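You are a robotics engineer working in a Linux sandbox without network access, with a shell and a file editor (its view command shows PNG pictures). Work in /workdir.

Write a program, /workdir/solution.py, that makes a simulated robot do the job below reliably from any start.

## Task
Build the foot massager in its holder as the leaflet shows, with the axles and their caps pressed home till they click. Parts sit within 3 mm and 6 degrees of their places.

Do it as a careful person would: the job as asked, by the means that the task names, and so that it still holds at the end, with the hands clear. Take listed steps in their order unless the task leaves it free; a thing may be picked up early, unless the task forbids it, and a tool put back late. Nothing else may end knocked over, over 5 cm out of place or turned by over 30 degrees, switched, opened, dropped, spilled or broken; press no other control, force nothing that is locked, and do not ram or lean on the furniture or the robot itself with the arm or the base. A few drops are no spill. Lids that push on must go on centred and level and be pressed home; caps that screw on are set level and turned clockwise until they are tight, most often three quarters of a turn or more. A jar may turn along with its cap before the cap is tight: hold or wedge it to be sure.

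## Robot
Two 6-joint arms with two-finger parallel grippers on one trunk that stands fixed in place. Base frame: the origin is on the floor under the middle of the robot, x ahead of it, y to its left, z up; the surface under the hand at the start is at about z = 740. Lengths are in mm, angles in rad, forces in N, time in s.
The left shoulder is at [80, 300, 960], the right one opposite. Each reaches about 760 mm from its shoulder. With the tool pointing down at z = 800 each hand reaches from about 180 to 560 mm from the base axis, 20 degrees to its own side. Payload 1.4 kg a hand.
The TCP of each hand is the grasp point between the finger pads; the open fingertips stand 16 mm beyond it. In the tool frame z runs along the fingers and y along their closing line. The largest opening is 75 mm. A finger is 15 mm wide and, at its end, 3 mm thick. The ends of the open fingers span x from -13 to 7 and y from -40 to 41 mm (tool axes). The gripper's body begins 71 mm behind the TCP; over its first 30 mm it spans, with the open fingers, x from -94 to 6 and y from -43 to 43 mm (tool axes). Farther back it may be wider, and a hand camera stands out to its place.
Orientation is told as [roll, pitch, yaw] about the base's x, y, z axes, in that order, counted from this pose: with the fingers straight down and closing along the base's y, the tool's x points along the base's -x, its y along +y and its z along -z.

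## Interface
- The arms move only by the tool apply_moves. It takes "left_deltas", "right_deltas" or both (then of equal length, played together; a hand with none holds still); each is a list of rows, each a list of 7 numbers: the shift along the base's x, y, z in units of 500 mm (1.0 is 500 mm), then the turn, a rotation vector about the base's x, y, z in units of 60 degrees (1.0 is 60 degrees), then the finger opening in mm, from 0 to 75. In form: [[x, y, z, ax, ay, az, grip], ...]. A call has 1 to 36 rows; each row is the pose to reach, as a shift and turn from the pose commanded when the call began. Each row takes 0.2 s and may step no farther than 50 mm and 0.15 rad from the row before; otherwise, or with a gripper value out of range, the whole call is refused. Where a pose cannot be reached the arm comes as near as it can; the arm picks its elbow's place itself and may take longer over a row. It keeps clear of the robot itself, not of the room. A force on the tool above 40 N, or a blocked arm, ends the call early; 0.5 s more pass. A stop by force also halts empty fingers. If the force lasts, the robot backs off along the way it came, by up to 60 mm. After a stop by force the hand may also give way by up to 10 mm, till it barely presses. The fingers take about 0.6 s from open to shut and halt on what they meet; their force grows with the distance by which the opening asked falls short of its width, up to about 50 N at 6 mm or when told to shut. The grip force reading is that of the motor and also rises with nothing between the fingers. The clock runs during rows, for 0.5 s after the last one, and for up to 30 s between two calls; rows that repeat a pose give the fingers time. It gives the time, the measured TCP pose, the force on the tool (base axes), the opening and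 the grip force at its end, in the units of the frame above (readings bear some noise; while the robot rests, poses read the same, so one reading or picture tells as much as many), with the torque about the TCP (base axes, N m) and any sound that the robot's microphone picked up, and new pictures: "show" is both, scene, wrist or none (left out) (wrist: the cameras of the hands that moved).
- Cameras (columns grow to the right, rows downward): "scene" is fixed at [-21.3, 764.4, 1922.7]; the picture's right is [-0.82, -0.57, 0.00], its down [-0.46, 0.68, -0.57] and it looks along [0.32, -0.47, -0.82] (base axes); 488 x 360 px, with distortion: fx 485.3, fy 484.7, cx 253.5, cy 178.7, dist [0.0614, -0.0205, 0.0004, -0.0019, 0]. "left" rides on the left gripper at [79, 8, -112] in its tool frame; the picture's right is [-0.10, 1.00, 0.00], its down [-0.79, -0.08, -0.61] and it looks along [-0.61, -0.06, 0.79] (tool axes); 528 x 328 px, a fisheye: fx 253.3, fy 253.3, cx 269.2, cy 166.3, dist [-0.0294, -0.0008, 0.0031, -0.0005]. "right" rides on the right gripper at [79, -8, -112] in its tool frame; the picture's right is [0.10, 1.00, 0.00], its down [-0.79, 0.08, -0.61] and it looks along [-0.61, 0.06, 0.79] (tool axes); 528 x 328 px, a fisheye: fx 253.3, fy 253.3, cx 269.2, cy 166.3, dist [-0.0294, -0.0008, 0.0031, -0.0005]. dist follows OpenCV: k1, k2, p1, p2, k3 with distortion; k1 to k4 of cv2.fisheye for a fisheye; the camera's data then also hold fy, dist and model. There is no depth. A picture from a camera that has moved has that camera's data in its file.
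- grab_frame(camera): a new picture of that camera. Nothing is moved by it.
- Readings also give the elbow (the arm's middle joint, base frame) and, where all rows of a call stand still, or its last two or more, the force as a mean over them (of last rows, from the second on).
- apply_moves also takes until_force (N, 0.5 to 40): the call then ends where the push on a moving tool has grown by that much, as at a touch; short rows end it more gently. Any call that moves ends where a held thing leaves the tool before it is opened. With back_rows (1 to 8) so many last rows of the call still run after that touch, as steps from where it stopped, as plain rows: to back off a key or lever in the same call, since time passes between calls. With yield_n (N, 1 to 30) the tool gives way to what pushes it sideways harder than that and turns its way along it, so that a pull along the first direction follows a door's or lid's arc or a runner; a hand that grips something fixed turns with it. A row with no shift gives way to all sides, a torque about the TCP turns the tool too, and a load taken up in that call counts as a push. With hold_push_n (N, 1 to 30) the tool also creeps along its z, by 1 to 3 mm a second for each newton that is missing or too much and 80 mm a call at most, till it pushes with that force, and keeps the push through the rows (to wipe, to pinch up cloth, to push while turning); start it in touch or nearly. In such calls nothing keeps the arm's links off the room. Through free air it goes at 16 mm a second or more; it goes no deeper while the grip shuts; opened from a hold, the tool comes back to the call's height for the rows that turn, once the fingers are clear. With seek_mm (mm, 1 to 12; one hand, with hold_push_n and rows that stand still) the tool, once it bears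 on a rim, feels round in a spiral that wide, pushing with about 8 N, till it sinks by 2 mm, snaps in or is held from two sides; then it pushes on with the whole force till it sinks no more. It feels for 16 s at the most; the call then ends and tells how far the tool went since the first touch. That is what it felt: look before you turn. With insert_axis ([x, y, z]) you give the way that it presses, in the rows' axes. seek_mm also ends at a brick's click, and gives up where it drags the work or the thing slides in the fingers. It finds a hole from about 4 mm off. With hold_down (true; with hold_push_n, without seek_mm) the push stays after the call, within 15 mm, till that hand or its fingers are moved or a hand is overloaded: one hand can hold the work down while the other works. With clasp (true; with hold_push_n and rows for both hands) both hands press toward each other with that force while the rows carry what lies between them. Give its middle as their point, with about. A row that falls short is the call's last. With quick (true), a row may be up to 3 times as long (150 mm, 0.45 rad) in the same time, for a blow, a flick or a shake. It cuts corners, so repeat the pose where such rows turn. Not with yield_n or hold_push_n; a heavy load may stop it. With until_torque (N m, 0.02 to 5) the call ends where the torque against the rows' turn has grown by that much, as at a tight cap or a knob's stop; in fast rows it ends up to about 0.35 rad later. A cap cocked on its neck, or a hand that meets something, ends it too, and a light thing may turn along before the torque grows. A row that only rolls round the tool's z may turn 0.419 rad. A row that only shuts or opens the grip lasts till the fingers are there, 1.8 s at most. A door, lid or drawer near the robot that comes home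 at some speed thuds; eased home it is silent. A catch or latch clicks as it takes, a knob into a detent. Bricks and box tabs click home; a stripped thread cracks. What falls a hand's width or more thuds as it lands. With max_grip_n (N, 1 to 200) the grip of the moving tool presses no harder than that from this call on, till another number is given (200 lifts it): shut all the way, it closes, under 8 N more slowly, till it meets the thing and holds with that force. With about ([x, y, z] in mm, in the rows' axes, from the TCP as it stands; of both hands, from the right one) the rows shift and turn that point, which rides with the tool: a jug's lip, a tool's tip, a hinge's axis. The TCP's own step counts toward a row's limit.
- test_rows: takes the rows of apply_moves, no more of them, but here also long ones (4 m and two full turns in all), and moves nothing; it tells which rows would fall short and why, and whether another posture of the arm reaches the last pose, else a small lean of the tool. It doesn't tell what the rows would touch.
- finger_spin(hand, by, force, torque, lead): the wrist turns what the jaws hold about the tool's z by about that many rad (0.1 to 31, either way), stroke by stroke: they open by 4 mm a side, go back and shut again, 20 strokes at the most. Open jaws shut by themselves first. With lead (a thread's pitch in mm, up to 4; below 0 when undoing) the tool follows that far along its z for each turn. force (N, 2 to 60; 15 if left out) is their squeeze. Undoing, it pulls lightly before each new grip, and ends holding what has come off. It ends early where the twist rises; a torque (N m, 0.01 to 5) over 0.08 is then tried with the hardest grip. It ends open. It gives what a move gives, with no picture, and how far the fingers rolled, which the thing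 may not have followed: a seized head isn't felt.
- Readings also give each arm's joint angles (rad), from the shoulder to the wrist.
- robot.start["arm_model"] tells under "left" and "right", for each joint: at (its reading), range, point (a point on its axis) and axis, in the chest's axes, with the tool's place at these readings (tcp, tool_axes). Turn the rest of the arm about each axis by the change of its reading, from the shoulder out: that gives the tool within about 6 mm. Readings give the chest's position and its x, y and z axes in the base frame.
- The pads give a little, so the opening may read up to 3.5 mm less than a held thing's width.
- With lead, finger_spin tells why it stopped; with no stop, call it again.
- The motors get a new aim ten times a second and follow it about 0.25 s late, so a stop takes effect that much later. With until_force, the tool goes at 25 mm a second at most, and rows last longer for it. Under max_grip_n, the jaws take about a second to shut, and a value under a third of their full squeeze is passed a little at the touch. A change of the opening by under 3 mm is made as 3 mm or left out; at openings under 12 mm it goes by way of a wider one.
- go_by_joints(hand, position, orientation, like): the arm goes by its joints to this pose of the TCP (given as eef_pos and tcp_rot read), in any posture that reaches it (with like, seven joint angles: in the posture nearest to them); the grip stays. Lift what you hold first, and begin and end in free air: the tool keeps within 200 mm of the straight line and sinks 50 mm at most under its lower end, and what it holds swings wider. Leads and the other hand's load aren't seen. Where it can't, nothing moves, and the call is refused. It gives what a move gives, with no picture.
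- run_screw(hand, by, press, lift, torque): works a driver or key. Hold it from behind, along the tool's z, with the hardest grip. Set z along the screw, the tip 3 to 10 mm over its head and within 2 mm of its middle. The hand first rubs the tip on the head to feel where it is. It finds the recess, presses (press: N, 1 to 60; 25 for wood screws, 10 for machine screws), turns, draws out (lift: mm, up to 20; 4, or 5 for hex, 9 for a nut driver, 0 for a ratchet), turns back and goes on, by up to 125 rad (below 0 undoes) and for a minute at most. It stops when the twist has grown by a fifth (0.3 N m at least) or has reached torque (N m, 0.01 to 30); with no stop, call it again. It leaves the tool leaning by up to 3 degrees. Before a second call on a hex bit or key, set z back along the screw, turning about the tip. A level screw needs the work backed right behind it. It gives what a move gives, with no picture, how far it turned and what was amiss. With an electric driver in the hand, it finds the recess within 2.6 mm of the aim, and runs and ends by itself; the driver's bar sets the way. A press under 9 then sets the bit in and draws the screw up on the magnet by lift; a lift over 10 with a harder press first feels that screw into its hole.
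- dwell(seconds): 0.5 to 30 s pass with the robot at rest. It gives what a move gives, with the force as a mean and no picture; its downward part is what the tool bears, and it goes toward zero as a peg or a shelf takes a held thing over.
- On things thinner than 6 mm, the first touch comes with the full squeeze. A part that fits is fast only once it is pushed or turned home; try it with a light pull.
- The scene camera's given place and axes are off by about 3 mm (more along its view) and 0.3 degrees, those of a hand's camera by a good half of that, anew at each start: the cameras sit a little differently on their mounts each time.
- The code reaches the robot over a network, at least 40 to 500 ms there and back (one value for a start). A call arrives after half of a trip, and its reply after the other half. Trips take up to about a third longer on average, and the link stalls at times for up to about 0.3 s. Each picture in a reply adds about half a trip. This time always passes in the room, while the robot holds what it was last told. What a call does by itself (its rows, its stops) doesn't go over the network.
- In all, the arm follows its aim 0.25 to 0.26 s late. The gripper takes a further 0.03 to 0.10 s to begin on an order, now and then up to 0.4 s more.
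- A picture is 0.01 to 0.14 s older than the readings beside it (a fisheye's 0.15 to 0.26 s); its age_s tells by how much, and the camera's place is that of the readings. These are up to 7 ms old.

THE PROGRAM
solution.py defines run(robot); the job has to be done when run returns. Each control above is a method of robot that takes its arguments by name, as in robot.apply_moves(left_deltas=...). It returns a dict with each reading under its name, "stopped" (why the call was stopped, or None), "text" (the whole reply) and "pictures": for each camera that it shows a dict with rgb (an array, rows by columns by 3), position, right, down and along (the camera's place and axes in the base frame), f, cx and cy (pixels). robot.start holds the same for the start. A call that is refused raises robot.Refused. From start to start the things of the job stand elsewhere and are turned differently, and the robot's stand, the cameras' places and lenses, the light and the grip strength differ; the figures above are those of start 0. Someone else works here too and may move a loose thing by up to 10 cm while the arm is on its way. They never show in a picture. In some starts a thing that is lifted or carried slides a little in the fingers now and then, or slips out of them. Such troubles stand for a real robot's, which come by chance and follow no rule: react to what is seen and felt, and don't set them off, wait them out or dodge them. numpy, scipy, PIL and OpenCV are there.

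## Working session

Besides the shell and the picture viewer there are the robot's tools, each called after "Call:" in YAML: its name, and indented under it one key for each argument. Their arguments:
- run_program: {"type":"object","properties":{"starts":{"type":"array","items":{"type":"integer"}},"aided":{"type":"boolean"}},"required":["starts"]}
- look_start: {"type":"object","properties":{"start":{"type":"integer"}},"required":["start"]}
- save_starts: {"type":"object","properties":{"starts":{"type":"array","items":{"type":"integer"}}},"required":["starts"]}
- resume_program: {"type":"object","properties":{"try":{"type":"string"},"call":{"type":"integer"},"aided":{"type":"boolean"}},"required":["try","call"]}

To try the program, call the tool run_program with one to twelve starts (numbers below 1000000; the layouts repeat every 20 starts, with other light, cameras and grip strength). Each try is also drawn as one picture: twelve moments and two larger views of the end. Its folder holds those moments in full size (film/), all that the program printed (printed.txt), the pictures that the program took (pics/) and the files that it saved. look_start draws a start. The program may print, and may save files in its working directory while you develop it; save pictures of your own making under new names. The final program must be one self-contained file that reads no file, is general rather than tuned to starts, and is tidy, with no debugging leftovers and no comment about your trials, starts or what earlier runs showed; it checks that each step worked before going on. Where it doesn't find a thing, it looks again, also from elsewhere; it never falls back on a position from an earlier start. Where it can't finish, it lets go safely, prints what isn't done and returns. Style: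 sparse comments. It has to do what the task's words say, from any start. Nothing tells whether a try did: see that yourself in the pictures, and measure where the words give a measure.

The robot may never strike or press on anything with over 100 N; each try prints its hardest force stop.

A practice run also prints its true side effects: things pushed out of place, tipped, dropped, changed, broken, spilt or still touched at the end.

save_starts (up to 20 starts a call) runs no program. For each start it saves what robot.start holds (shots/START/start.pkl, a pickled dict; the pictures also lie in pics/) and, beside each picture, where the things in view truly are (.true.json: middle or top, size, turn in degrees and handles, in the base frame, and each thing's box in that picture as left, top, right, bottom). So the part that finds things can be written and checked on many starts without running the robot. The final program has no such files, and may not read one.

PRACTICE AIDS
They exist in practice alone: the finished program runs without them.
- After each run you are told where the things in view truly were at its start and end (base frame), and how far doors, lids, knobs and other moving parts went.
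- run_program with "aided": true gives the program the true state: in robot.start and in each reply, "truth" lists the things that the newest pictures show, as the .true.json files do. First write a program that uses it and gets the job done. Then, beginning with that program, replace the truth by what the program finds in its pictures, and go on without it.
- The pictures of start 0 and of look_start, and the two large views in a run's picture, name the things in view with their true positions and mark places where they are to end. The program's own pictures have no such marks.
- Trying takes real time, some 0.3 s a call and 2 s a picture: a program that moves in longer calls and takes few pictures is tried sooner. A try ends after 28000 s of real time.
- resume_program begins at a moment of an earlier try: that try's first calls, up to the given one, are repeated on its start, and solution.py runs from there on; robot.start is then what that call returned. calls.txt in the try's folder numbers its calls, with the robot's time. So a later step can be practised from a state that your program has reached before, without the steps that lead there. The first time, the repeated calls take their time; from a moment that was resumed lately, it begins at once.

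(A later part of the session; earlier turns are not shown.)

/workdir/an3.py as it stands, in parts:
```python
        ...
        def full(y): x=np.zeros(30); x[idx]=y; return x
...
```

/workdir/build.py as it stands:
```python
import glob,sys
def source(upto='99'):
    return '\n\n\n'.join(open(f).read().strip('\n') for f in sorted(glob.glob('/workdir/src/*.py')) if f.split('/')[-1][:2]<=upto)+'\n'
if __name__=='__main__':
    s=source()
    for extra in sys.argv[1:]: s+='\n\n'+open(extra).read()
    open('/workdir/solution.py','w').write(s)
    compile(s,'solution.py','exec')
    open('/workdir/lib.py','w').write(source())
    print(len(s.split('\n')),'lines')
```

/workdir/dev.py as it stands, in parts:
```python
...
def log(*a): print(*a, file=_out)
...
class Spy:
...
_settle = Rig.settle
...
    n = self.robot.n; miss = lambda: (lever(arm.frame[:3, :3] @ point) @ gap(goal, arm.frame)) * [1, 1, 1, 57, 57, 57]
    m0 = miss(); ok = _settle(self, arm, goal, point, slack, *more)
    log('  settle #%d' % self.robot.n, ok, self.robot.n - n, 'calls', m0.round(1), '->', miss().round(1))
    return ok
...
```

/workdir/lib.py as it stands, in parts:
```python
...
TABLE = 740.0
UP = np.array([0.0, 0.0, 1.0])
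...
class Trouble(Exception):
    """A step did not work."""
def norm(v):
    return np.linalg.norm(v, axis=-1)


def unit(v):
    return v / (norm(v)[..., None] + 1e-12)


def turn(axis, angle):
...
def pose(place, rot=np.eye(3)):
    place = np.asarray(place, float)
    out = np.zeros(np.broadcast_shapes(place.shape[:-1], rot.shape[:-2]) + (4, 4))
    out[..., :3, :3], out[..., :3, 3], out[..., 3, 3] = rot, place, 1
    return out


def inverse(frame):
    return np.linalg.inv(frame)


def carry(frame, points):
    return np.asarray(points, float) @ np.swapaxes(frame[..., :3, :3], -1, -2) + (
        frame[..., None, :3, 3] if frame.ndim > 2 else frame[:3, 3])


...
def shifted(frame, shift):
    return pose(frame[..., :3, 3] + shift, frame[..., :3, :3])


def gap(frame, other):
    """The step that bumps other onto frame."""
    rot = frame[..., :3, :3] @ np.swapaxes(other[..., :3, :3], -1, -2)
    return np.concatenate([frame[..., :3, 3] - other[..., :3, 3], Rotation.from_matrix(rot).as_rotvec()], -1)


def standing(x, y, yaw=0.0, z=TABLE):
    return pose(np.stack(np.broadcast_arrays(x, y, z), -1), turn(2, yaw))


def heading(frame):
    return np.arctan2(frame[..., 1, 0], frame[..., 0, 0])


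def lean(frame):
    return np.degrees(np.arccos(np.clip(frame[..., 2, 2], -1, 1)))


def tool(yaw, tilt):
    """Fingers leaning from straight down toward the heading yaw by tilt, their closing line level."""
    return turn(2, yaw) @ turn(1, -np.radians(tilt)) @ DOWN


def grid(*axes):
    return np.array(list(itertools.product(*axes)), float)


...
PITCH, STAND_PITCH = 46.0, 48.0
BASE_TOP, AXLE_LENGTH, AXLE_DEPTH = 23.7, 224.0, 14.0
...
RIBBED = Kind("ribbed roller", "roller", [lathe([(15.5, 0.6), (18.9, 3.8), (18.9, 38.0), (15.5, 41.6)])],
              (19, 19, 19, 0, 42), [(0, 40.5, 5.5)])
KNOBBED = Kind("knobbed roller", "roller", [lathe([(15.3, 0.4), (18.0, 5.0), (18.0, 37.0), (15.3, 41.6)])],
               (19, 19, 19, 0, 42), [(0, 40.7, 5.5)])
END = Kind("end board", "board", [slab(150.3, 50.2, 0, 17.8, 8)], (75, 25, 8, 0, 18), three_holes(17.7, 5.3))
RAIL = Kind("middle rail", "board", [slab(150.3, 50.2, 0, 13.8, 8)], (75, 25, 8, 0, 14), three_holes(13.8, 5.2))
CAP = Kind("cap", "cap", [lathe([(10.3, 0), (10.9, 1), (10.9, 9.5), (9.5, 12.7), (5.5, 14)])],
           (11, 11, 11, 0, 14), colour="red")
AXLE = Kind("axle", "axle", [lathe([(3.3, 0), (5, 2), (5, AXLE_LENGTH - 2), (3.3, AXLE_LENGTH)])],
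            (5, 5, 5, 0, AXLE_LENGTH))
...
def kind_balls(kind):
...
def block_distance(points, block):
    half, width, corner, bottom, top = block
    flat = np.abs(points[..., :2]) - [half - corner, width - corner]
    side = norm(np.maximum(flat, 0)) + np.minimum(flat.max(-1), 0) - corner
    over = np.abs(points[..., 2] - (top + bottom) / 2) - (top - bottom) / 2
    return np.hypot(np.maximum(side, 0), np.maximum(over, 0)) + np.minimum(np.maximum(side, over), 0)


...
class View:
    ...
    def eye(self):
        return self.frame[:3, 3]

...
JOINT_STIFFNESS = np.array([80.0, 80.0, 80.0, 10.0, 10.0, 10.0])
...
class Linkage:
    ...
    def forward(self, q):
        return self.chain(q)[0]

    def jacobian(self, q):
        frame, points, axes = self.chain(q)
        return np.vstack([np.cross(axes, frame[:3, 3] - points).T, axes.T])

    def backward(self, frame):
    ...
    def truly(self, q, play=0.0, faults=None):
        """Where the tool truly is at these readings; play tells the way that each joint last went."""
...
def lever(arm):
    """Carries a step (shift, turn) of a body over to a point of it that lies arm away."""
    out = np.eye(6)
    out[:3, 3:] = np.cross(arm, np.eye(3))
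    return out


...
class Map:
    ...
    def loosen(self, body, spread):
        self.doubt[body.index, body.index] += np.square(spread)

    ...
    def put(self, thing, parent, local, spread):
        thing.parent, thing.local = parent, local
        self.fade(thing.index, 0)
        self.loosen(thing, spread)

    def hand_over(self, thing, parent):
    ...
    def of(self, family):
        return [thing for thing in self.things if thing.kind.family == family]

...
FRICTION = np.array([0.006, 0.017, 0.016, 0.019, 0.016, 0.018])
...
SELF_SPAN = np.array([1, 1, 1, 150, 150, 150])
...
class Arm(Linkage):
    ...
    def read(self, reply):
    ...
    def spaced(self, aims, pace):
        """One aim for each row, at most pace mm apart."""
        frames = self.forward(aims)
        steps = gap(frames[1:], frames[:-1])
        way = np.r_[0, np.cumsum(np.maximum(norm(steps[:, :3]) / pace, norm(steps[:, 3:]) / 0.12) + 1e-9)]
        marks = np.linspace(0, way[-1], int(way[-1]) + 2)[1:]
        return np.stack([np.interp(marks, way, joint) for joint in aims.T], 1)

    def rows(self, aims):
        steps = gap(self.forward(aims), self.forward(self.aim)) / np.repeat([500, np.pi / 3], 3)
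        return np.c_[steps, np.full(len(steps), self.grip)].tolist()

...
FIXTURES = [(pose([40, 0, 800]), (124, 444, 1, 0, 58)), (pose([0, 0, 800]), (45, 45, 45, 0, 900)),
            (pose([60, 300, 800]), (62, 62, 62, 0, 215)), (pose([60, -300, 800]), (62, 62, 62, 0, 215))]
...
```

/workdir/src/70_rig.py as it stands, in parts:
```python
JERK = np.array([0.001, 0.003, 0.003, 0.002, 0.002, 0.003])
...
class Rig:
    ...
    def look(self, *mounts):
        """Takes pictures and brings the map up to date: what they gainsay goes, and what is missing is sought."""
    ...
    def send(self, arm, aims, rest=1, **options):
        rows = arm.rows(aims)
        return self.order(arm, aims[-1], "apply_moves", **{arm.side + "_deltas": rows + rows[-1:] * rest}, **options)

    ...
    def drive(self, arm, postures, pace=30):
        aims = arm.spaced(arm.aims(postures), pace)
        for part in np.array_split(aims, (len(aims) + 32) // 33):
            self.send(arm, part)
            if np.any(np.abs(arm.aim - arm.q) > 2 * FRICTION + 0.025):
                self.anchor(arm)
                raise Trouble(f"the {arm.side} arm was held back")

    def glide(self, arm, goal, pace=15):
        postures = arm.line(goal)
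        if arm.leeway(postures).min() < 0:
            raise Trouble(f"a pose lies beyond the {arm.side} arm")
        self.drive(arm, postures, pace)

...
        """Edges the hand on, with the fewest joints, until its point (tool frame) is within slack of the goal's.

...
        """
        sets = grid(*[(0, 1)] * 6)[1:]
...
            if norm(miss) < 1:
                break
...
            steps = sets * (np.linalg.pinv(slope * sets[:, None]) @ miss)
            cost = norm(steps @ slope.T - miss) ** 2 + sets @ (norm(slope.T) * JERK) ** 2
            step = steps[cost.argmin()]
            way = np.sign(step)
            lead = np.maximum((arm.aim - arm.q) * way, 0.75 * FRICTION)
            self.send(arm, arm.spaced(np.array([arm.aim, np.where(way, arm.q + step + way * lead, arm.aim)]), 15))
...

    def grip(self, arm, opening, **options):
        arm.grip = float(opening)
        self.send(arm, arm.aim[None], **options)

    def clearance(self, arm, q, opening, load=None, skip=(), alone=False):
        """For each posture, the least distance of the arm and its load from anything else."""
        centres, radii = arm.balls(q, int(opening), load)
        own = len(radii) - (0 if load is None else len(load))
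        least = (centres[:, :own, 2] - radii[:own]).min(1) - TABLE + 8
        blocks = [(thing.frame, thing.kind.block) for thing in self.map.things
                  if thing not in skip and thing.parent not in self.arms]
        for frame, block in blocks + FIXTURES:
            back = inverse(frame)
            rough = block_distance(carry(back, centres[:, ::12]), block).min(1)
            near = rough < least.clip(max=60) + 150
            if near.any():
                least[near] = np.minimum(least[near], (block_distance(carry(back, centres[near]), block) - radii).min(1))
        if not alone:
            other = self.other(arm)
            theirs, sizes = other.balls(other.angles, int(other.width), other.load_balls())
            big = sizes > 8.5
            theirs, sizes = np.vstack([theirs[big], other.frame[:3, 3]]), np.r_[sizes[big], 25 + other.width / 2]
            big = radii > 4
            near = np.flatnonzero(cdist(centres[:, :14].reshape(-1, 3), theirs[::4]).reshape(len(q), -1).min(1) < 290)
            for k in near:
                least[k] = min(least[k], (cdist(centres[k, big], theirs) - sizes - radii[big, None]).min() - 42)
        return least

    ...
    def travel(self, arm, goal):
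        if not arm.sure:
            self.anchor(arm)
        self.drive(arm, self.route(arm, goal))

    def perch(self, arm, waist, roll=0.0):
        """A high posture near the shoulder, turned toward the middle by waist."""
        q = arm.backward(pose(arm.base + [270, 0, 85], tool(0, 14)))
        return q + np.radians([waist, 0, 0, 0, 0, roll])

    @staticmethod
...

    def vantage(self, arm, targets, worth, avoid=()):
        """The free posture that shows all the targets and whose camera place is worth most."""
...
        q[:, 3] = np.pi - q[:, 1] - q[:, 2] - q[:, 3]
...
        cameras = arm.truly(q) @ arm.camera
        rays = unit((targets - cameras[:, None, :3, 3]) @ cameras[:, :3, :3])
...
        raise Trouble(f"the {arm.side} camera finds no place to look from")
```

View /workdir/v/a.png

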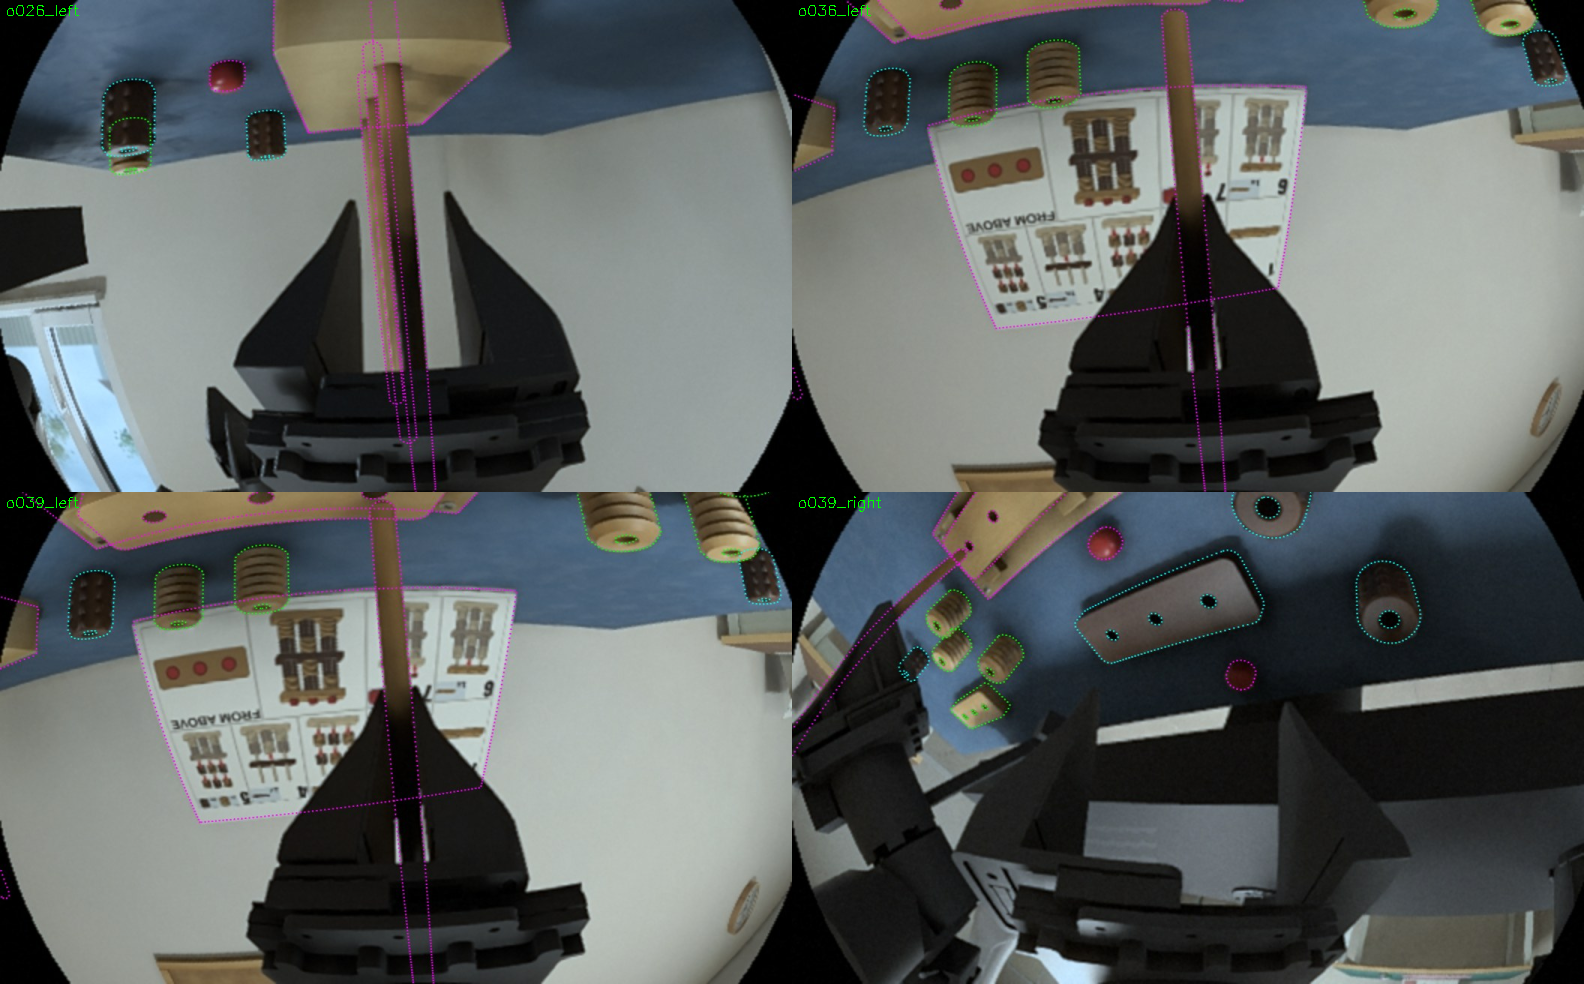

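```bash
cd /workdir
cat > src/80_plan.py <<'EOF'
# The leaflet's steps: what goes on the three axles, and how high above the base board.
STEPS = [((AXLE,) * 3, -AXLE_DEPTH), ((RIBBED, KNOBBED, RIBBED), 0), ((KNOBBED, RIBBED, KNOBBED), 42), ((RAIL,), 84),
         ((KNOBBED, RIBBED, KNOBBED), 98), ((RIBBED, KNOBBED, RIBBED), 140), ((END,), 182), ((CAP,) * 3, 200)]
OPENING = {"axle": 34, "roller": 58, "board": 70, "cap": 42}
HOVER, THREAD = 30.0, 30.0


class Seat:
    """The place of one part in the massager."""

    def __init__(self, kind, slot, height):
        self.kind, self.slot, self.height, self.part = kind, slot, height, None
        self.local = pose([slot * PITCH, 0, BASE_TOP + height])
        self.entry = AXLE_DEPTH if kind is AXLE else AXLE_LENGTH - AXLE_DEPTH - height
        self.clicks = kind in (AXLE, CAP)

    def __str__(self):
        return f"the {self.kind.name} at {self.height:.0f} mm over hole {self.slot + 2}"


def grips(kind):
    """Ways to hold an upright part, as tool poses in its frame."""
    found = []
    if kind is AXLE:
        for tilt, height in grid((60, 66, 72), (78, 90, 105)):
            found.append(pose([0, 0, height], tool(0, tilt)) @ pose([3, 0, -3]))
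    elif kind.family == "roller":
        for tilt in range(10, 51, 5):
            found.append(pose([0, 0, 27], tool(0, tilt)) @ pose([3, 0, -4]))
    else:
        for tilt, along in grid(range(0, 51, 10 if kind is CAP else 5), (0,) if kind is CAP else (-60, -23, 0, 23)):
            height = 2 + 5 * (np.cos(np.radians(tilt)) + np.sin(np.radians(tilt)))
            found.append(pose([along, 0, height], tool(0, tilt)) @ pose([-2, 0, -11]))
    return np.array(found)


def turns(kind):
    """The turns about its own axis that leave a part as it is."""
    return standing(0, 0, np.radians(np.arange(0, 360, 180 if kind.family == "board" else 12)), 0)


def approach(kind, frames):
    """Where the hand waits before it takes a part and after it has let go."""
    if kind is AXLE:
        return shifted(frames, -45 * unit(frames[..., :3, 2] * [1, 1, 0]) + 10 * UP)
    return shifted(frames, (55 if kind.family == "roller" else 45) * UP)


class Planner:
    """Rates the ways to take a part and to set it down; an infinite cost marks what cannot be done."""

    def __init__(self, rig):
        self.rig = rig

    def strain(self, arm, frames, opening, least, **options):
        """The cost of having the hand at each of these poses."""
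        flat = frames.reshape(-1, 4, 4)
        cost = np.full(len(flat), np.inf)
        near = np.flatnonzero(arm.leeway(arm.backward(flat)) > -0.1) if len(flat) else []
        if len(near):
            q = arm.posture(flat[near])
            leeway = arm.leeway(q)
            good = (leeway > 0.06) & (norm(gap(arm.truly(q), flat[near]) * SELF_SPAN) < 1)
            if good.any():
                room = self.rig.clearance(arm, q[good], opening, alone=True, **options) - least
                cost[near[good]] = np.where(room > 0, 3 * np.exp(-room / 4) + 3 * np.exp(-leeway[good] / 0.12), np.inf)
        return cost.reshape(frames.shape[:-2])

    def at_table(self, arm, kind, frame, holds, part=None):
        """For each hold, the least cost of taking or leaving a part at this frame, and the tool pose for it."""
        frames = frame @ turns(kind)[None] @ holds[:, None]
        cost = np.zeros(frames.shape[:2])
        for way in (frames, approach(kind, frames), shifted(frames, 50 * UP)):
            good = np.isfinite(cost)
            cost[good] = np.maximum(cost[good], self.strain(arm, way[good], OPENING[kind.family], 3, skip=[part]))
        best = np.arange(len(holds)), cost.argmin(1)
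        return cost[best], frames[best]

    def at_seat(self, arm, seat, holds):
        """For each hold, the least cost of fitting a part, and the tool pose with the part at its seat."""
        kind = seat.kind
        frames = self.rig.holder.frame @ seat.local @ turns(kind)[None] @ holds[:, None]
        cost = np.zeros(frames.shape[:2])
        for rise, least in ((seat.entry + HOVER, 6), (seat.entry, 4), (max(seat.entry - THREAD - 6, 0), 3)):
            good = np.isfinite(cost)
            here = self.strain(arm, shifted(frames[good], rise * UP), 2 * kind.block[1] + 12, least)
            cost[good] = np.maximum(cost[good], here)
        best = np.arange(len(holds)), cost.argmin(1)
        return cost[best], frames[best]

    def spots(self, kind):
        """Free places on the table, the roomiest first."""
        places = grid(np.arange(230, 561, 15), np.arange(-380, 301, 15), (TABLE + 10,))
        room = np.min([block_distance(carry(inverse(thing.frame), places), thing.kind.block)
                       for thing in self.rig.map.things if thing.parent not in self.rig.arms], 0)
        balls, found = kind_balls(kind), []
        while room.max() > kind.block[1] + 16 and len(found) < 30:
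            place = places[room.argmax()]
            room[norm(places - place) < 45] = 0
            for yaw in np.radians(np.arange(0, 180, 30)) if kind.family == "board" else (0.0,):
                frame = standing(*place[:2], yaw)
                if all((block_distance(carry(inverse(thing.frame) @ frame, balls[:, :3]), thing.kind.block)
                        - balls[:, 3]).min() > 14 for thing in self.rig.map.things if thing.parent not in self.rig.arms):
                    found.append(frame)
        return found

    def fetch(self, parts, seat):
        """The best arm, part and tool pose to take it, and where to leave it if that hand cannot fit it."""
        kind, arms = seat.kind, self.rig.arms
        holds = grips(kind)
        ends = {arm: self.at_seat(arm, seat, holds)[0] for arm in arms}
        starts = [(arm, part, *self.at_table(arm, kind, part.frame, holds, part)) for arm in arms for part in parts]

        def cheapest(onward, spot):
            return [((cost + onward[arm]).min(), arm, part, frames[(cost + onward[arm]).argmin()], spot)
                    for arm, part, cost, frames in starts]

        options = cheapest(ends, None)
        if kind is not AXLE and min([option[0] for option in options], default=0) > 3:
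            for spot in self.spots(kind):
                there = {arm: self.at_table(arm, kind, spot, holds)[0] for arm in arms}
                second = min((there[arm] + ends[arm]).min() for arm in arms)
                options += cheapest({arm: there[arm] + second + 2.5 for arm in arms}, spot)
        cost, *choice = min(options, key=lambda option: option[0], default=[np.inf])
        if np.isinf(cost):
            raise Trouble(f"no {kind.name} is within reach")
        return choice
EOF
cat > src/90_job.py <<'EOF'
ROUGH = np.array([2.5, 2.5, 2.5, 0.04, 0.04, 0.04])
FINE = np.array([0.7, 0.7, 3.0, 0.02, 0.02, 0.04])


class Job(Rig):
    def __init__(self, robot):
        super().__init__(robot)
        self.plan = Planner(self)
        self.steps = [[Seat(kind, k - len(kinds) // 2, height) for k, kind in enumerate(kinds)]
                      for kinds, height in STEPS]

    @property
    def holder(self):
        return self.map.of("holder")[0]

    def survey(self):
        for arm in self.arms:
            self.drive(arm, np.linspace(arm.angles, self.perch(arm, np.degrees(arm.angles[0])), 10))
            self.drive(arm, np.linspace(arm.angles, self.perch(arm, -70), 10), 40)
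        self.look(self.scene)
        for arm in self.arms:
            for waist, roll in ((30, 0), (25, 70), (-15, -70), (-30, 0)):
                self.drive(arm, np.linspace(arm.angles, self.perch(arm, waist, roll), 10), 40)
                self.look(arm)
        self.look(self.scene)

    def loose(self, kind):
        return [part for part in self.map.things if part.kind is kind and part.parent not in (self.holder, *self.arms)]

    def make_way(self, arm, postures):
        other = self.other(arm)
        if not self.apart(other, other.angles, [arm.balls(q, 75) for q in postures]):
            self.travel(other, self.perch(other, -30))

    def go(self, arm, frame, *later):
        postures = arm.posture(np.array([frame, *later]))
        self.make_way(arm, postures)
        self.travel(arm, postures[0])

    def sight(self, arm, part):
        self.map.loosen(part, [1, 1, 0, 0, 0, 0.02])
        self.look(arm)
        if part not in self.map.things or part.clash > 0.2:
            raise Trouble(f"the {part.kind.name} is not where it was")

    def take(self, arm, part, goal):
        kind = part.kind
        local = inverse(part.frame) @ goal
        arm.grip = OPENING[kind.family]
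        self.go(arm, approach(kind, goal), goal)
        self.sight(arm, part)
        self.glide(arm, part.frame @ local)
        self.sight(arm, part)
        self.settle(arm, part.frame @ local, np.zeros(3), ROUGH)
        self.grip(arm, 0)
        if not -6 < arm.width - 2 * kind.block[1] < 3:
            self.grip(arm, OPENING[kind.family])
            raise Trouble(f"the {kind.name} is not between the fingers")
        self.map.hand_over(part, arm)
        arm.load = part
        self.map.loosen(part, [0.7, 2, 0.7, 0.03, 0.02, 0.03])
        self.look(arm)
        self.glide(arm, shifted(arm.frame, 50 * UP))

    def release(self, arm, parent, local, spread):
        part, arm.load = arm.load, None
        self.grip(arm, min(2 * part.kind.block[1] + 16, 75))
        self.map.put(part, parent, local, spread)

    def leave(self, arm, spot):
        part = arm.load
        cost, goal = self.plan.at_table(arm, part.kind, spot, inverse(part.local)[None])
        if np.isinf(cost[0]):
            raise Trouble(f"the {part.kind.name} cannot be set down")
        spot = goal[0] @ part.local
        self.go(arm, shifted(goal[0], 45 * UP), goal[0])
        self.look(arm)
        self.glide(arm, shifted(spot, 6 * UP) @ inverse(part.local))
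        self.settle(arm, shifted(spot, -1 * UP) @ inverse(part.local), np.zeros(3), ROUGH)
        self.release(arm, None, standing(*part.place[:2], heading(part.frame)), [3, 3, 0.15, 0.002, 0.002, 0.05])
        self.glide(arm, approach(part.kind, arm.frame))
        self.look(arm)

    def mouth(self, seat):
        """Where the underside of the part first meets what it fits on or in."""
        frame = self.holder.frame @ seat.local @ pose(seat.entry * UP)
        if seat.kind is not AXLE:
            axles = [other.part for other in self.steps[0] if other.slot == seat.slot or seat.kind.family == "board"]
            tops = np.array([carry(axle.frame, AXLE_LENGTH * UP) for axle in axles])
            frame[:3, 3] = tops.mean(0)
            if len(tops) > 1:
                frame[:3, :3] = turn(2, np.arctan2(*(tops[2] - tops[0])[1::-1]))
        return frame

    def aligned(self, arm, seat, rise):
        """The tool pose that holds the load on the axis of its seat, this far above the mouth."""
        mouth = self.mouth(seat)
        yaw = heading(inverse(mouth) @ arm.load.frame)
        if seat.kind.family == "board":
            yaw = np.pi * round(yaw / np.pi)
        return mouth @ standing(0, 0, yaw, rise) @ inverse(arm.load.local)

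    def offset(self, arm, seat):
        return carry(inverse(self.mouth(seat)), arm.load.place)

    def watch(self, arm, target, postures):
        """Brings the other camera to where it sees the target from the side."""
        other = self.other(arm)
        sight = unit((target - (arm.truly(postures[0]) @ arm.camera)[:3, 3]) * [1, 1, 0])

        def worth(eyes):
            way = unit(target - eyes)
            return -np.abs(norm(target - eyes) - 190) / 100 - 2 * np.abs(way @ sight) - 2 * np.abs(way[:, 2] + 0.4)

        try:
            posture = self.vantage(other, target + grid((0,), (0,), (-25, 50)), worth, [arm.balls(q, 50) for q in postures])
        except Trouble:
            self.make_way(arm, postures)
            return [arm]
        if posture is not other.angles:
            self.travel(other, posture)
        return [arm, other]

    def swing(self, arm, seat, rise):
        """The posture from which the shoulder alone, which keeps to its arc, lowers the load into the mouth."""
        q = arm.posture(self.aligned(arm, seat, 0))
        rate = (lever(arm.load.place - arm.frame[:3, 3]) @ arm.jacobian(q))[:, 1]
        return q + np.eye(6)[1] * rise / rate[2], rate

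    def enter(self, arm, seat, eyes):
        for attempt in range(6):
            self.drive(arm, np.linspace(arm.angles, self.swing(arm, seat, 12 if attempt else 9)[0], 8)[1:], 8)
            for _ in range(4):
                self.look(*eyes)
                q, rate = self.swing(arm, seat, 7)
                goal = shifted(arm.truly(q), np.r_[self.draw.normal(size=2), 0] * min(attempt, 3) * 0.4)
                if self.settle(arm, goal, arm.load.local[:3, 3], FINE, rate) < 3:
                    break
            depth = 7 if seat.clicks else 15
            self.drive(arm, arm.angles + np.eye(6)[1:2] * (self.offset(arm, seat)[2] + depth) / -rate[2], 4)
            log('  dipped', self.offset(arm, seat), 'F', arm.force, 'lag', ((arm.aim - arm.q) * 1000).round())
            if self.press(arm, seat) if seat.clicks else self.offset(arm, seat)[2] < -7:
                return
            self.glide(arm, self.aligned(arm, seat, 12), 8)
        raise Trouble(f"{seat} does not go on")

    def press(self, arm, seat):
        """Pushes the load straight down, harder and harder, till it clicks."""
        self.sounds, start = "", arm.q.copy()
        give = -arm.jacobian(start)[2] / 1000 / JOINT_STIFFNESS
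        for force in range(8, 37, 4):
            self.send(arm, arm.spaced(np.array([arm.aim, start + force * give]), 10), rest=2)
            log('  press', force, self.offset(arm, seat), lean(arm.load.frame).round(1), 'F', arm.force, self.sounds)
            if "click" in self.sounds:
                break
        self.send(arm, arm.spaced(np.array([arm.aim, (arm.q + start) / 2]), 15))
        log('  relaxed', self.offset(arm, seat), lean(arm.load.frame).round(1), 'F', arm.force, self.sounds)
        return "click" in self.sounds

    def fit(self, arm, seat):
        part = arm.load
        cost, ends = self.plan.at_seat(arm, seat, inverse(part.local)[None])
        if np.isinf(cost[0]):
            raise Trouble(f"{seat} cannot be fitted as it is held")
        postures = arm.posture(shifted(ends[0], (seat.entry + np.array([HOVER, -THREAD]))[:, None] * UP))
        eyes = self.watch(arm, self.mouth(seat)[:3, 3], postures)
        self.travel(arm, postures[0])
        self.map.loosen(part, [1.5, 0.2, 1.5, 0.01, 0.04, 0.01])
        self.look(*eyes)
        self.enter(arm, seat, eyes)
        if not seat.clicks:
            self.glide(arm, self.aligned(arm, seat, -min(THREAD, seat.entry)), 5)
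            log('  threaded', self.offset(arm, seat), lean(arm.load.frame).round(1), 'F', arm.force)
        self.release(arm, self.holder, seat.local, [0.4, 0.4, 1.5, 0.01, 0.01, 0.005])
        seat.part = part
        self.glide(arm, approach(part.kind, arm.frame))
        self.look(*eyes)
        log('  seated', part.local[:3, 3] - seat.local[:3, 3], part.local[:3, 2] * 57, part.support, part.clash)

    def mount(self, seat):
        while not seat.part:
            t0 = time.process_time()
            arm, part, goal, spot = self.plan.fetch(self.loose(seat.kind), seat)
            log('PLAN #%d' % self.robot.n, seat, arm.side, part.place, goal[:3, 2], None if spot is None else spot[:2, 3], round(time.process_time() - t0, 1))
            self.take(arm, part, goal)
            log('  width', arm.width, 'in hand', part.local[:3, 3], part.local[:3, 2])
            if spot is None:
                self.fit(arm, seat)
            else:
                self.leave(arm, spot)

    def build(self):
        self.survey()
        for step in self.steps:
            for seat in step[::-1]:
                self.mount(seat)
        for arm in self.arms:
            self.travel(arm, self.perch(arm, -30))
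EOF
python3 - <<'EOF'
import re
s=open('/workdir/src/70_rig.py').read()
a=s.index('    def settle('); b=s.index('    def grip(')
s=s[:a]+'''    def settle(self, arm, goal, point, slack, along=None):
        """Edges the hand on, with the fewest joints, until its point (tool frame) is within slack of the goal's.

        What lies along the given step counts only as height. Tells how many moves it took.
        """
        sets = grid(*[(0, 1)] * 6)[1:]
        count = np.eye(6) if along is None else np.eye(6) - np.outer(along / along[2] - np.eye(6)[2], np.eye(6)[2])
        for moves in range(14):
            measure = count @ lever(arm.frame[:3, :3] @ point) / slack[:, None]
            miss = measure @ gap(goal, arm.frame)
            if norm(miss) < 1:
                break
            slope = measure @ arm.jacobian(arm.q)
            steps = sets * (np.linalg.pinv(slope * sets[:, None]) @ miss)
            cost = norm(steps @ slope.T - miss) ** 2 + sets @ (norm(slope.T) * JERK) ** 2
            step = steps[cost.argmin()]
            way = np.sign(step)
            lead = np.maximum((arm.aim - arm.q) * way, 0.75 * FRICTION)
            self.send(arm, arm.spaced(np.array([arm.aim, np.where(way, arm.q + step + way * lead, arm.aim)]), 15))
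        return moves

'''+s[b:]
s=s.replace("- sizes - radii[big, None]).min() - 12)","- sizes - radii[big, None]).min() - 42)")
s=s.replace(".min(1) < 260)",".min(1) < 290)")
a=s.index('    def vantage(')
s=s[:a]+'''    @staticmethod
    def apart(arm, q, avoid):
        centres, radii = arm.balls(q, int(arm.width))
        return all((cdist(centres, theirs) - sizes - radii[:, None]).min() > 75 for theirs, sizes in avoid)

    def vantage(self, arm, targets, worth, avoid=()):
        """The free posture that shows all the targets and whose camera place is worth most."""
        q = self.draw.uniform([-1.2, -0.6, 0.7, 0, 0.9, -1.85], [1.5, 1.3, 2.8, 1.45, 2.25, 1.85], (40000, 6))
        q[:, 3] = np.pi - q[:, 1] - q[:, 2] - q[:, 3]
        q = np.vstack([arm.angles, q[arm.leeway(q) > 0.1]])
        cameras = arm.truly(q) @ arm.camera
        rays = unit((targets - cameras[:, None, :3, 3]) @ cameras[:, :3, :3])
        shows = (rays[..., 2] > 0.68) & (rays[..., 1] > -0.47) & (rays[..., 1] < -0.08 + 0.9 * (np.abs(rays[..., 0]) > 0.6))
        merit = worth(cameras[:, :3, 3]) + 0.7 * (np.arange(len(q)) == 0)
        order = np.flatnonzero(shows.all(1))
        order = order[np.argsort(-merit[order])]
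        for some in np.array_split(order, len(order) // 40 + 1):
            for k in some[self.clearance(arm, q[some], arm.width) > 30] if len(some) else ():
                if self.apart(arm, q[k], avoid):
                    return q[k] if k else arm.angles
        raise Trouble(f"the {arm.side} camera finds no place to look from")
'''
open('/workdir/src/70_rig.py','w').write(s)
d=open('/workdir/dev.py').read()
d=d.replace('''def settle(self, arm, goal, point, slack):''','''def settle(self, arm, goal, point, slack, *more):''').replace("ok = _settle(self, arm, goal, point, slack)","ok = _settle(self, arm, goal, point, slack, *more)")
open('/workdir/dev.py','w').write(d)
EOF
cat > exp4.py <<'EOF'
def run(robot):
    import traceback
    job = Job(Spy(robot))
    try: job.build()
    except Exception as e:
        log(traceback.format_exc()); print('FAILED', e)
EOF
python3 build.py dev.py exp4.py
```

```text
1475 lines
```

Call:
run_program:
  starts: [2]

```text
start 2: the program ran to its end; ended at 99 s after 61 calls; force stops 0; side effects: fm axle1 is still touched; picture: runs/010_start2/film.png
truly, at the start (base frame, mm): ribbed roller middle [277.0, 190.0, 761.0], turned 111.0 degrees; knobbed roller middle [214.0, -158.0, 761.0], turned -95.0 degrees; ribbed roller middle [509.0, -26.0, 761.0], turned -156.0 degrees; knobbed roller middle [317.0, -273.0, 761.0], turned -161.0 degrees; ribbed roller middle [323.0, 265.0, 761.0], turned -100.0 degrees; knobbed roller middle [291.0, -122.0, 761.0], turned -23.0 degrees; middle rail middle [242.0, -3.0, 747.0], turned -91.0 degrees; knobbed roller middle [393.0, -406.0, 761.0], turned -62.0 degrees; ribbed roller middle [498.0, 39.0, 761.0], turned -167.0 degrees; knobbed roller middle [480.0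, -89.0, 761.0], turned -10.0 degrees; ribbed roller middle [278.0, -350.0, 761.0], turned -133.0 degrees; knobbed roller middle [353.0, 404.0, 761.0], turned 93.0 degrees; ribbed roller middle [355.0, 207.0, 761.0], turned -2.0 degrees; end board middle [230.0, 378.0, 749.0], turned -90.0 degrees; wooden axle middle [462.0, -192.0, 860.0], turned -85.0 degrees; wooden axle middle [466.0, -240.0, 860.0], turned -85.0 degrees
truly, at the end (base frame, mm): ribbed roller middle [277.0, 190.0, 761.0], turned 111.0 degrees; knobbed roller middle [214.0, -158.0, 761.0], turned -95.0 degrees; ribbed roller middle [509.0, -26.0, 761.0], turned -156.0 degrees; knobbed roller middle [317.0, -273.0, 761.0], turned -161.0 degrees; ribbed roller middle [323.0, 265.0, 761.0], turned -100.0 degrees; knobbed roller middle [291.0, -122.0, 761.0], turned -23.0 degrees; middle rail middle [242.0, -3.0, 747.0], turned -91.0 degrees; knobbed roller middle [393.0, -406.0, 761.0], turned -62.0 degrees; ribbed roller middle [498.0, 39.0, 761.0], turned -167.0 degrees; knobbed roller middle [480.0, -89.0, 761.0], turned -10.0 degrees; ribbed roller middle [278.0, -350.0, 761.0], turned -133.0 degrees; knobbed roller middle [353.0, 404.0, 761.0], turned 93.0 degrees; ribbed roller middle [355.0, 207.0, 761.0], turned -2.0 degrees; end board middle [230.0, 378.0, 749.0], turned -90.0 degrees; wooden axle middle [375.0, 95.0, 866.0], turned 3.0 degrees; wooden axle middle [462.0, -235.0, 860.0], turned -83.0 degrees
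FAILED the left arm was stopped (out of reach)
```

```bash
cd /workdir; sed -n 11,100p runs/010_start2/log.txt | cut -c1-260; tail -22 runs/010_start2/moves.txt | cut -c1-230
```

```text
PLAN #22 the axle at -14 mm over hole 3 left [ 465.32 -189.82  747.98] [ 0.25 -0.83 -0.5 ] None 0.3
  look #24 left moved [-4.8 -0.9 -1.8] 0.41deg sup 890995950990 0.3s
  look #26 left moved [2.2 0.4 1.3] 0.39deg sup 9909940095 0.2s
  settle #30 4 4 calls [-3.2 -0.1 -9.   0.6  0.2 -0.5] -> [ 0.3  2.  -0.4  0.4  0.2  0.7]
  look #32 left moved [ 1.3 -0.3  1.5] 0.27deg sup 7904730095 0.2s
  width 8.8 in hand [78.46 -1.73 45.87] [-0.87 -0.01 -0.49]
  look #37 left moved [ 0.4 -0.8  1.1] 0.48deg sup 9950099979495 0.4s
  look #37 right moved [-1.9  0.5 -0.1] 0.62deg sup 994099099794899350 0.4s
  look #40 left moved [-0.4  0.9  1.9] 0.31deg sup 59700999794895 0.4s
  look #40 right moved [-0.1  0.  -0.3] 0.03deg sup 593099099794789450 0.4s
  settle #46 6 6 calls [ 1.3 -4.5 -3.  -0.7  0.1 -0. ] -> [ 0.3 -0.9  1.  -0.3  0.1  0.6]
  look #48 left moved [ 0.1  1.3 -0.2] 0.18deg sup 49800999890995 0.4s
  look #48 right moved [-0.2  0.  -0.2] 0.02deg sup 494099099890699350 0.4s
  settle #52 4 4 calls [ 0.4 -2.   1.  -0.3 -0.  -0. ] -> [ 0.6 -1.1  1.6 -0.1 -0.  -0. ]
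  look #54 left moved [ 0.9 -0.1  1.2] 0.45deg sup 49700999983895 0.4s
  look #54 right moved [-0.  -0.1 -0.2] 0.02deg sup 494099099983589350 0.4s
  settle #56 2 2 calls [-0.7 -0.3  0.2  0.3  0.2 -0. ] -> [0.1 0.2 0.2 0.3 0.2 0.1]
  dipped [ 2.06  0.28 -2.01] F [-1.1  2.   2.7] lag [ 1. 29.  1.  1. -3.  6.]
  press 8 [ 1.66  0.68 -2.74] 0.4 F [ 1.9 -0.6  5.7] 
  press 12 [ 3.05  1.76 -3.36] 0.8 F [ 0.9  0.1 10.5] 
  press 16 [ 4.22  2.92 -3.94] 1.1 F [ 1.2 -0.7 12.1] 
   #61 ["left hand out of reach, approached as far as the arm can: row 3 (row 3: the arm would meet the robot's body; short by 6.0 mm and 0.017 rad)"]
Traceback (most recent call last):
  File "solution.py", line 1472, in run
    try: job.build()
         ~~~~~~~~~^^
  File "solution.py", line 1398, in build
    self.mount(seat)
    ~~~~~~~~~~^^^^^^
  File "solution.py", line 1390, in mount
    self.fit(arm, seat)
    ~~~~~~~~^^^^^^^^^^^
  File "solution.py", line 1372, in fit
    self.enter(arm, seat, eyes)
    ~~~~~~~~~~^^^^^^^^^^^^^^^^^
  File "solution.py", line 1344, in enter
    if self.press(arm, seat) if seat.clicks else self.offset(arm, seat)[2] < -7:
       ~~~~~~~~~~^^^^^^^^^^^
  File "solution.py", line 1354, in press
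    self.send(arm, arm.spaced(np.array([arm.aim, start + force * give]), 10), rest=2)
    ~~~~~~~~~^^^^^^^^^^^^^^^^^^^^^^^^^^^^^^^^^^^^^^^^^^^^^^^^^^^^^^^^^^^^^^^^^^^^^^^^
  File "solution.py", line 1458, in send
    try: return _send(self, arm, aims, *a, **kw)
                ~~~~~^^^^^^^^^^^^^^^^^^^^^^^^^^^
  File "solution.py", line 934, in send
    return self.order(arm, aims[-1], "apply_moves", **{arm.side + "_deltas": rows + rows[-1:] * rest}, **options)
           ~~~~~~~~~~^^^^^^^^^^^^^^^^^^^^^^^^^^^^^^^^^^^^^^^^^^^^^^^^^^^^^^^^^^^^^^^^^^^^^^^^^^^^^^^^^^^^^^^^^^^^
  File "solution.py", line 929, in order
    raise Trouble(f"the {arm.side} arm was stopped ({short})")
<run_path>.Trouble: the left arm was stopped (out of reach)

31 left 1 daim [0. 0. 0. 0. 0. 0.] dq [-1.   0.8 -1.2 -0.1 -1.2  3.5] lag [ -1.  27. -13. -22. -12.  19.] F [-4.3  3.9  1.3] tau [-0.39  0.25 -0.72 -0.52  0.29 -0.03] q [ 0.76  0.98  1.29 -0.09  1.08 -0.18]
33 left 5 daim [  -0.  -126.6  -57.9  186.2   12.   -25.9] dq [ -1.3 -70.7 -40.9 137.9   0.3  -1.8] lag [  1. -29. -30.  26.  -1.  -5.] F [ 0.  -0.2 -2. ] tau [-0.13 -1.07 -0.63 -0.17 -0.03  0.09] q [ 0.76  0.91  1.25  0.05  1.08 
34 right 28 daim [ 1174.3  -290.5  1142.2 -1193.1  -300.6 -1480.5] dq [ 1155.6  -329.7  1138.  -1164.   -318.  -1464. ] lag [ 10.  18.  18. -49.  -9.   2.] F [-1.   1.   2.8] tau [-0.33  0.61  0.82  0.25  0.18  0.01] q [ 0.63 -0.3
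35 left 19 daim [  78.2 -692.  1079.6  -49.2 1387.4 1111.3] dq [  72.  -693.4 1040.5   -1.3 1364.5 1085.7] lag [  7. -27.   9. -22.  22.  21.] F [ 3.9 -3.4 -0.6] tau [-0.39  0.11  1.47  0.76  0.35 -0.06] q [0.83 0.21 2.29 0.05 2.4
38 left 5 daim [ -10.    93.1   41.6 -124.4  -20.8  -57.8] dq [  -3.8   47.5   38.9 -120.4    4.9  -24.6] lag [  1.  18.  12. -26.  -3. -13.] F [-0.8 -1.8  1.9] tau [-0.73  0.72  0.79  0.31  0.09 -0.04] q [ 0.83  0.26  2.33 -0.07 
41 left 1 daim [  0.   12.5   0.  -22.  -18.7   0. ] dq [  1.5  14.   -0.1 -17.   -6.4   2. ] lag [ -1.  17.  12. -31. -16. -15.] F [-1.2  0.   0.9] tau [-0.15  0.14 -0.13 -0.15 -0.07  0.04] q [ 0.83  0.27  2.33 -0.09  2.44  0.88]
42 left 1 daim [ 0.  0.  0. -5.  0.  0.] dq [ 0.3 -0.2 -0.3 -2.3 -2.6 -1.7] lag [ -1.  17.  12. -34. -13. -13.] F [-1.8  1.4  1.9] tau [ 0.14  0.41 -0.3  -0.23 -0.28  0.06] q [ 0.83  0.27  2.33 -0.09  2.44  0.88]
43 left 1 daim [-5.7  0.   0.   0.   0.  31.9] dq [ -1.9   0.2   0.4 -13.7  -1.    2.8] lag [ -5.  17.  12. -20. -12.  16.] F [-0.2 -1.2  2.4] tau [-0.42  0.79  0.81  0.25 -0.08  0.06] q [ 0.83  0.27  2.33 -0.1   2.43  0.88]
44 left 1 daim [-1.7  0.   0.  41.7  0.   0. ] dq [-0.3 -0.   1.9  6.9  1.3  0.1] lag [ -6.  17.  10.  15. -13.  16.] F [-0.3 -0.2  0.4] tau [-0.12  0.15  0.1   0.04 -0.03 -0.  ] q [ 0.83  0.27  2.33 -0.1   2.44  0.88]
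45 left 1 daim [  0.    0.    0.    0.    0.  -37.9] dq [-0.4 -0.2  1.9  2.  -0.1 -2.7] lag [ -6.  17.   8.  13. -13. -19.] F [-0.7  0.5  2. ] tau [ 0.07  0.64  0.29  0.09 -0.22 -0.04] q [ 0.83  0.27  2.33 -0.09  2.44  0.88]
46 left 1 daim [ 0.   0.   0.   0.  29.2  0. ] dq [-1.5 -0.1  0.7 -2.3  0.9 -8.9] lag [ -4.  17.   7.  15.  15. -10.] F [0.6 0.4 0.8] tau [ 0.25  0.36  0.33  0.17 -0.12 -0.06] q [ 0.83  0.27  2.33 -0.1   2.44  0.87]
49 left 1 daim [ 11.7   0.    0.  -33.9   0.    0. ] dq [ 3.6  0.7  0.5 -6.5 -0.9 -0.3] lag [  4.  16.   7. -12.  16. -10.] F [-0.1 -0.4  2. ] tau [-0.11  0.68  0.6   0.2  -0.09 -0.03] q [ 0.83  0.27  2.34 -0.1   2.44  0.87]
50 left 1 daim [  0.  -32.6   0.    0.    0.   32.1] dq [-0.3 -0.4 -0.3 -0.3  0.4  4. ] lag [  4. -16.   7. -12.  16.  18.] F [ 1.1 -2.1 -1.8] tau [-0.53 -0.49  0.22  0.12  0.44  0.02] q [ 0.83  0.27  2.33 -0.1   2.44  0.87]
51 left 1 daim [ 2.5 -5.3  0.   0.   0.   9.1] dq [ 0.5 -1.6  0.4  0.3 -0.6  7.7] lag [  6. -20.   7. -12.  16.  19.] F [ 1.6 -2.1 -1.9] tau [-0.42 -0.42  0.38  0.24  0.41 -0.04] q [ 0.83  0.27  2.34 -0.1   2.44  0.88]
52 left 1 daim [ 2.3 -4.2  0.   0.   0.   0. ] dq [ 1.1 -0.1 -0.   0.  -0.3  0.5] lag [  7. -24.   7. -12.  17.  19.] F [ 3.  -3.1 -1.5] tau [-0.48 -0.13  1.07  0.56  0.39 -0.06] q [ 0.83  0.27  2.34 -0.1   2.44  0.88]
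55 left 1 daim [  2.8   0.    0.    0.    0.  -38.6] dq [ 0.6 -0.   0.  -0.1  0.7 -7.3] lag [  9. -24.   7. -12.  16. -12.] F [ 1.5 -1.2 -1.1] tau [-0.13 -0.26  0.3   0.16  0.25 -0.01] q [ 0.83  0.27  2.34 -0.1   2.44  0.87]
56 left 1 daim [ 2.5  0.   0.   0.   0.  -7. ] dq [ 2.2 -1.1  1.5 -0.1  0.  -1.2] lag [ 10. -23.   5. -12.  16. -18.] F [ 1.7 -3.  -2.7] tau [-0.65 -0.55  0.5   0.37  0.6  -0.17] q [ 0.83  0.27  2.34 -0.1   2.44  0.87]
57 left 8 daim [-12.6  79.   -5.6  13.1 -16.5  22.5] dq [-3.9 27.2 -1.6  0.1  1.9 -2. ] lag [ 1. 29.  1.  1. -3.  6.] F [-1.1  2.   2.7] tau [ 0.41  0.59 -0.18 -0.23 -0.45  0.18] q [ 0.83  0.3   2.34 -0.1   2.44  0.87]
58 left 4 daim [ -0.8   5.2  25.6  75.4 -66.2  -7.6] dq [ 0.1  1.8  1.6 -0.2 -3.2 -3.7] lag [ -0.  33.  25.  77. -66.   2.] F [ 1.9 -0.6  5.7] tau [ 0.27  2.12  2.05  0.83 -0.66 -0.03] q [ 0.83  0.3   2.34 -0.1   2.43  0.87]
59 left 3 daim [  0.   17.2  13.4  38.3 -34.4  -0.6] dq [-0.1  0.   0.4  5.2  0.1 -1.2] lag [   0.   50.   38.  110. -100.    3.] F [ 0.9  0.1 10.5] tau [ 0.11  3.08  2.78  1.09 -0.85 -0.06] q [ 0.83  0.3   2.34 -0.1   2.43  0.87]
60 left 3 daim [  0.   17.2  13.4  38.3 -34.4  -0.6] dq [ 0.3 -0.4  1.3  3.5 -0.  -1.9] lag [  -0.   67.   50.  145. -135.    4.] F [ 1.2 -0.7 12.1] tau [ 0.34  4.42  3.97  1.53 -1.29 -0.02] q [ 0.83  0.3   2.34 -0.09  2.43  0.86]
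61 left 3 daim [  -0.5  -41.7  -40.9 -140.3  102.2   18.1] dq [ -0.5  14.    3.1   1.2 -21.2  10.1] lag [ -0.  12.   6.   3. -11.  12.] F [ 3.   0.4 12.9] tau [ 0.78  4.78  4.16  1.68 -1.56 -0.11] q [ 0.83  0.31  2.34 -0.09  2.41 
```

```bash
cd /workdir; cat > exp5.py <<'EOF'
def run(robot):
    job = Job(Spy(robot))
    for arm in job.arms:
        job.drive(arm, np.linspace(arm.angles, job.perch(arm, np.degrees(arm.angles[0])), 10))
        job.drive(arm, np.linspace(arm.angles, job.perch(arm, -70), 10), 40)
    D = []; rng = np.random.default_rng(0)
    def dist(arm, q):
        c, r = arm.balls(q, 75)
        return min((block_distance(carry(inverse(f), c), b) - r).min() for f, b in FIXTURES[:2])
    def sample(arm, ok):
        while True:
            F = pose(rng.uniform([150, -350, 620], [560, 350, 1050]), tool(rng.uniform(-2, 2), rng.uniform(-10, 75)) @ turn(0, rng.normal() * .15))
            q = arm.backward(F)
            if arm.leeway(q) > .1 and norm(gap(arm.forward(q), F)) < .01 and ok(q): return q
    def ask(arm, q):
        aims = np.linspace(arm.aim, q, 12)[1:]
        try: o = robot.test_rows(**{arm.side + '_deltas': arm.rows(aims)})
        except robot.Refused as e: o = {'text': 'REFUSED ' + str(e)}
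        D.append((arm.side, aims, job.other(arm).aim.copy(), o['text']))
        if len(D) < 6: log(o.keys(), o['text'])
    for arm in job.arms:
        job.drive(arm, np.linspace(arm.angles, job.perch(arm, 20), 10), 40)
        for k in range(150): ask(arm, sample(arm, lambda q: -40 < dist(arm, q) < 40))
        job.drive(arm, np.linspace(arm.angles, job.perch(arm, -70), 10), 40)
    L, R = job.arms
    for waist, roll in ((45, 0), (35, 80), (50, -80)):
        job.drive(R, np.linspace(R.angles, job.perch(R, waist, roll), 10), 40)
        theirs, sizes = R.balls(R.angles, 75)
        def ok(q):
            c, r = L.balls(q, 75)
            return dist(L, q) > 60 and -10 < (cdist(c, theirs) - sizes - r[:, None]).min() < 60
        for k in range(70): ask(L, sample(L, ok))
    pickle.dump(D, open('rows.pkl', 'wb'))
EOF
python3 build.py dev.py exp5.py
```

```text
1502 lines
```

Call:
run_program:
  starts: [2]

```text
start 2: the program ran to its end; ended at 95 s after 521 calls; force stops 0; side effects: none; picture: runs/011_start2/film.png
truly, at the start (base frame, mm): ribbed roller middle [277.0, 190.0, 761.0], turned 111.0 degrees; knobbed roller middle [214.0, -158.0, 761.0], turned -95.0 degrees; ribbed roller middle [509.0, -26.0, 761.0], turned -156.0 degrees; knobbed roller middle [317.0, -273.0, 761.0], turned -161.0 degrees; ribbed roller middle [323.0, 265.0, 761.0], turned -100.0 degrees; knobbed roller middle [291.0, -122.0, 761.0], turned -23.0 degrees; middle rail middle [242.0, -3.0, 747.0], turned -91.0 degrees; knobbed roller middle [393.0, -406.0, 761.0], turned -62.0 degrees; ribbed roller middle [498.0, 39.0, 761.0], turned -167.0 degrees; knobbed roller middle [480.0, -89.0, 761.0], turned -10.0 degrees; ribbed roller middle [278.0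, -350.0, 761.0], turned -133.0 degrees; knobbed roller middle [353.0, 404.0, 761.0], turned 93.0 degrees; ribbed roller middle [355.0, 207.0, 761.0], turned -2.0 degrees; end board middle [230.0, 378.0, 749.0], turned -90.0 degrees; wooden axle middle [462.0, -192.0, 860.0], turned -85.0 degrees; wooden axle middle [466.0, -240.0, 860.0], turned -85.0 degrees
truly, at the end (base frame, mm): ribbed roller middle [277.0, 190.0, 761.0], turned 111.0 degrees; knobbed roller middle [214.0, -158.0, 761.0], turned -95.0 degrees; ribbed roller middle [509.0, -26.0, 761.0], turned -156.0 degrees; knobbed roller middle [317.0, -273.0, 761.0], turned -161.0 degrees; ribbed roller middle [323.0, 265.0, 761.0], turned -100.0 degrees; knobbed roller middle [291.0, -122.0, 761.0], turned -23.0 degrees; middle rail middle [242.0, -3.0, 747.0], turned -91.0 degrees; knobbed roller middle [393.0, -406.0, 761.0], turned -62.0 degrees; ribbed roller middle [498.0, 39.0, 761.0], turned -167.0 degrees; knobbed roller middle [480.0, -89.0, 761.0], turned -10.0 degrees; ribbed roller middle [278.0, -350.0, 761.0], turned -133.0 degrees; knobbed roller middle [353.0, 404.0, 761.0], turned 93.0 degrees; ribbed roller middle [355.0, 207.0, 761.0], turned -2.0 degrees; end board middle [230.0, 378.0, 749.0], turned -90.0 degrees; wooden axle middle [462.0, -192.0, 860.0], turned -85.0 degrees; wooden axle middle [466.0, -240.0, 860.0], turned -85.0 degrees
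```

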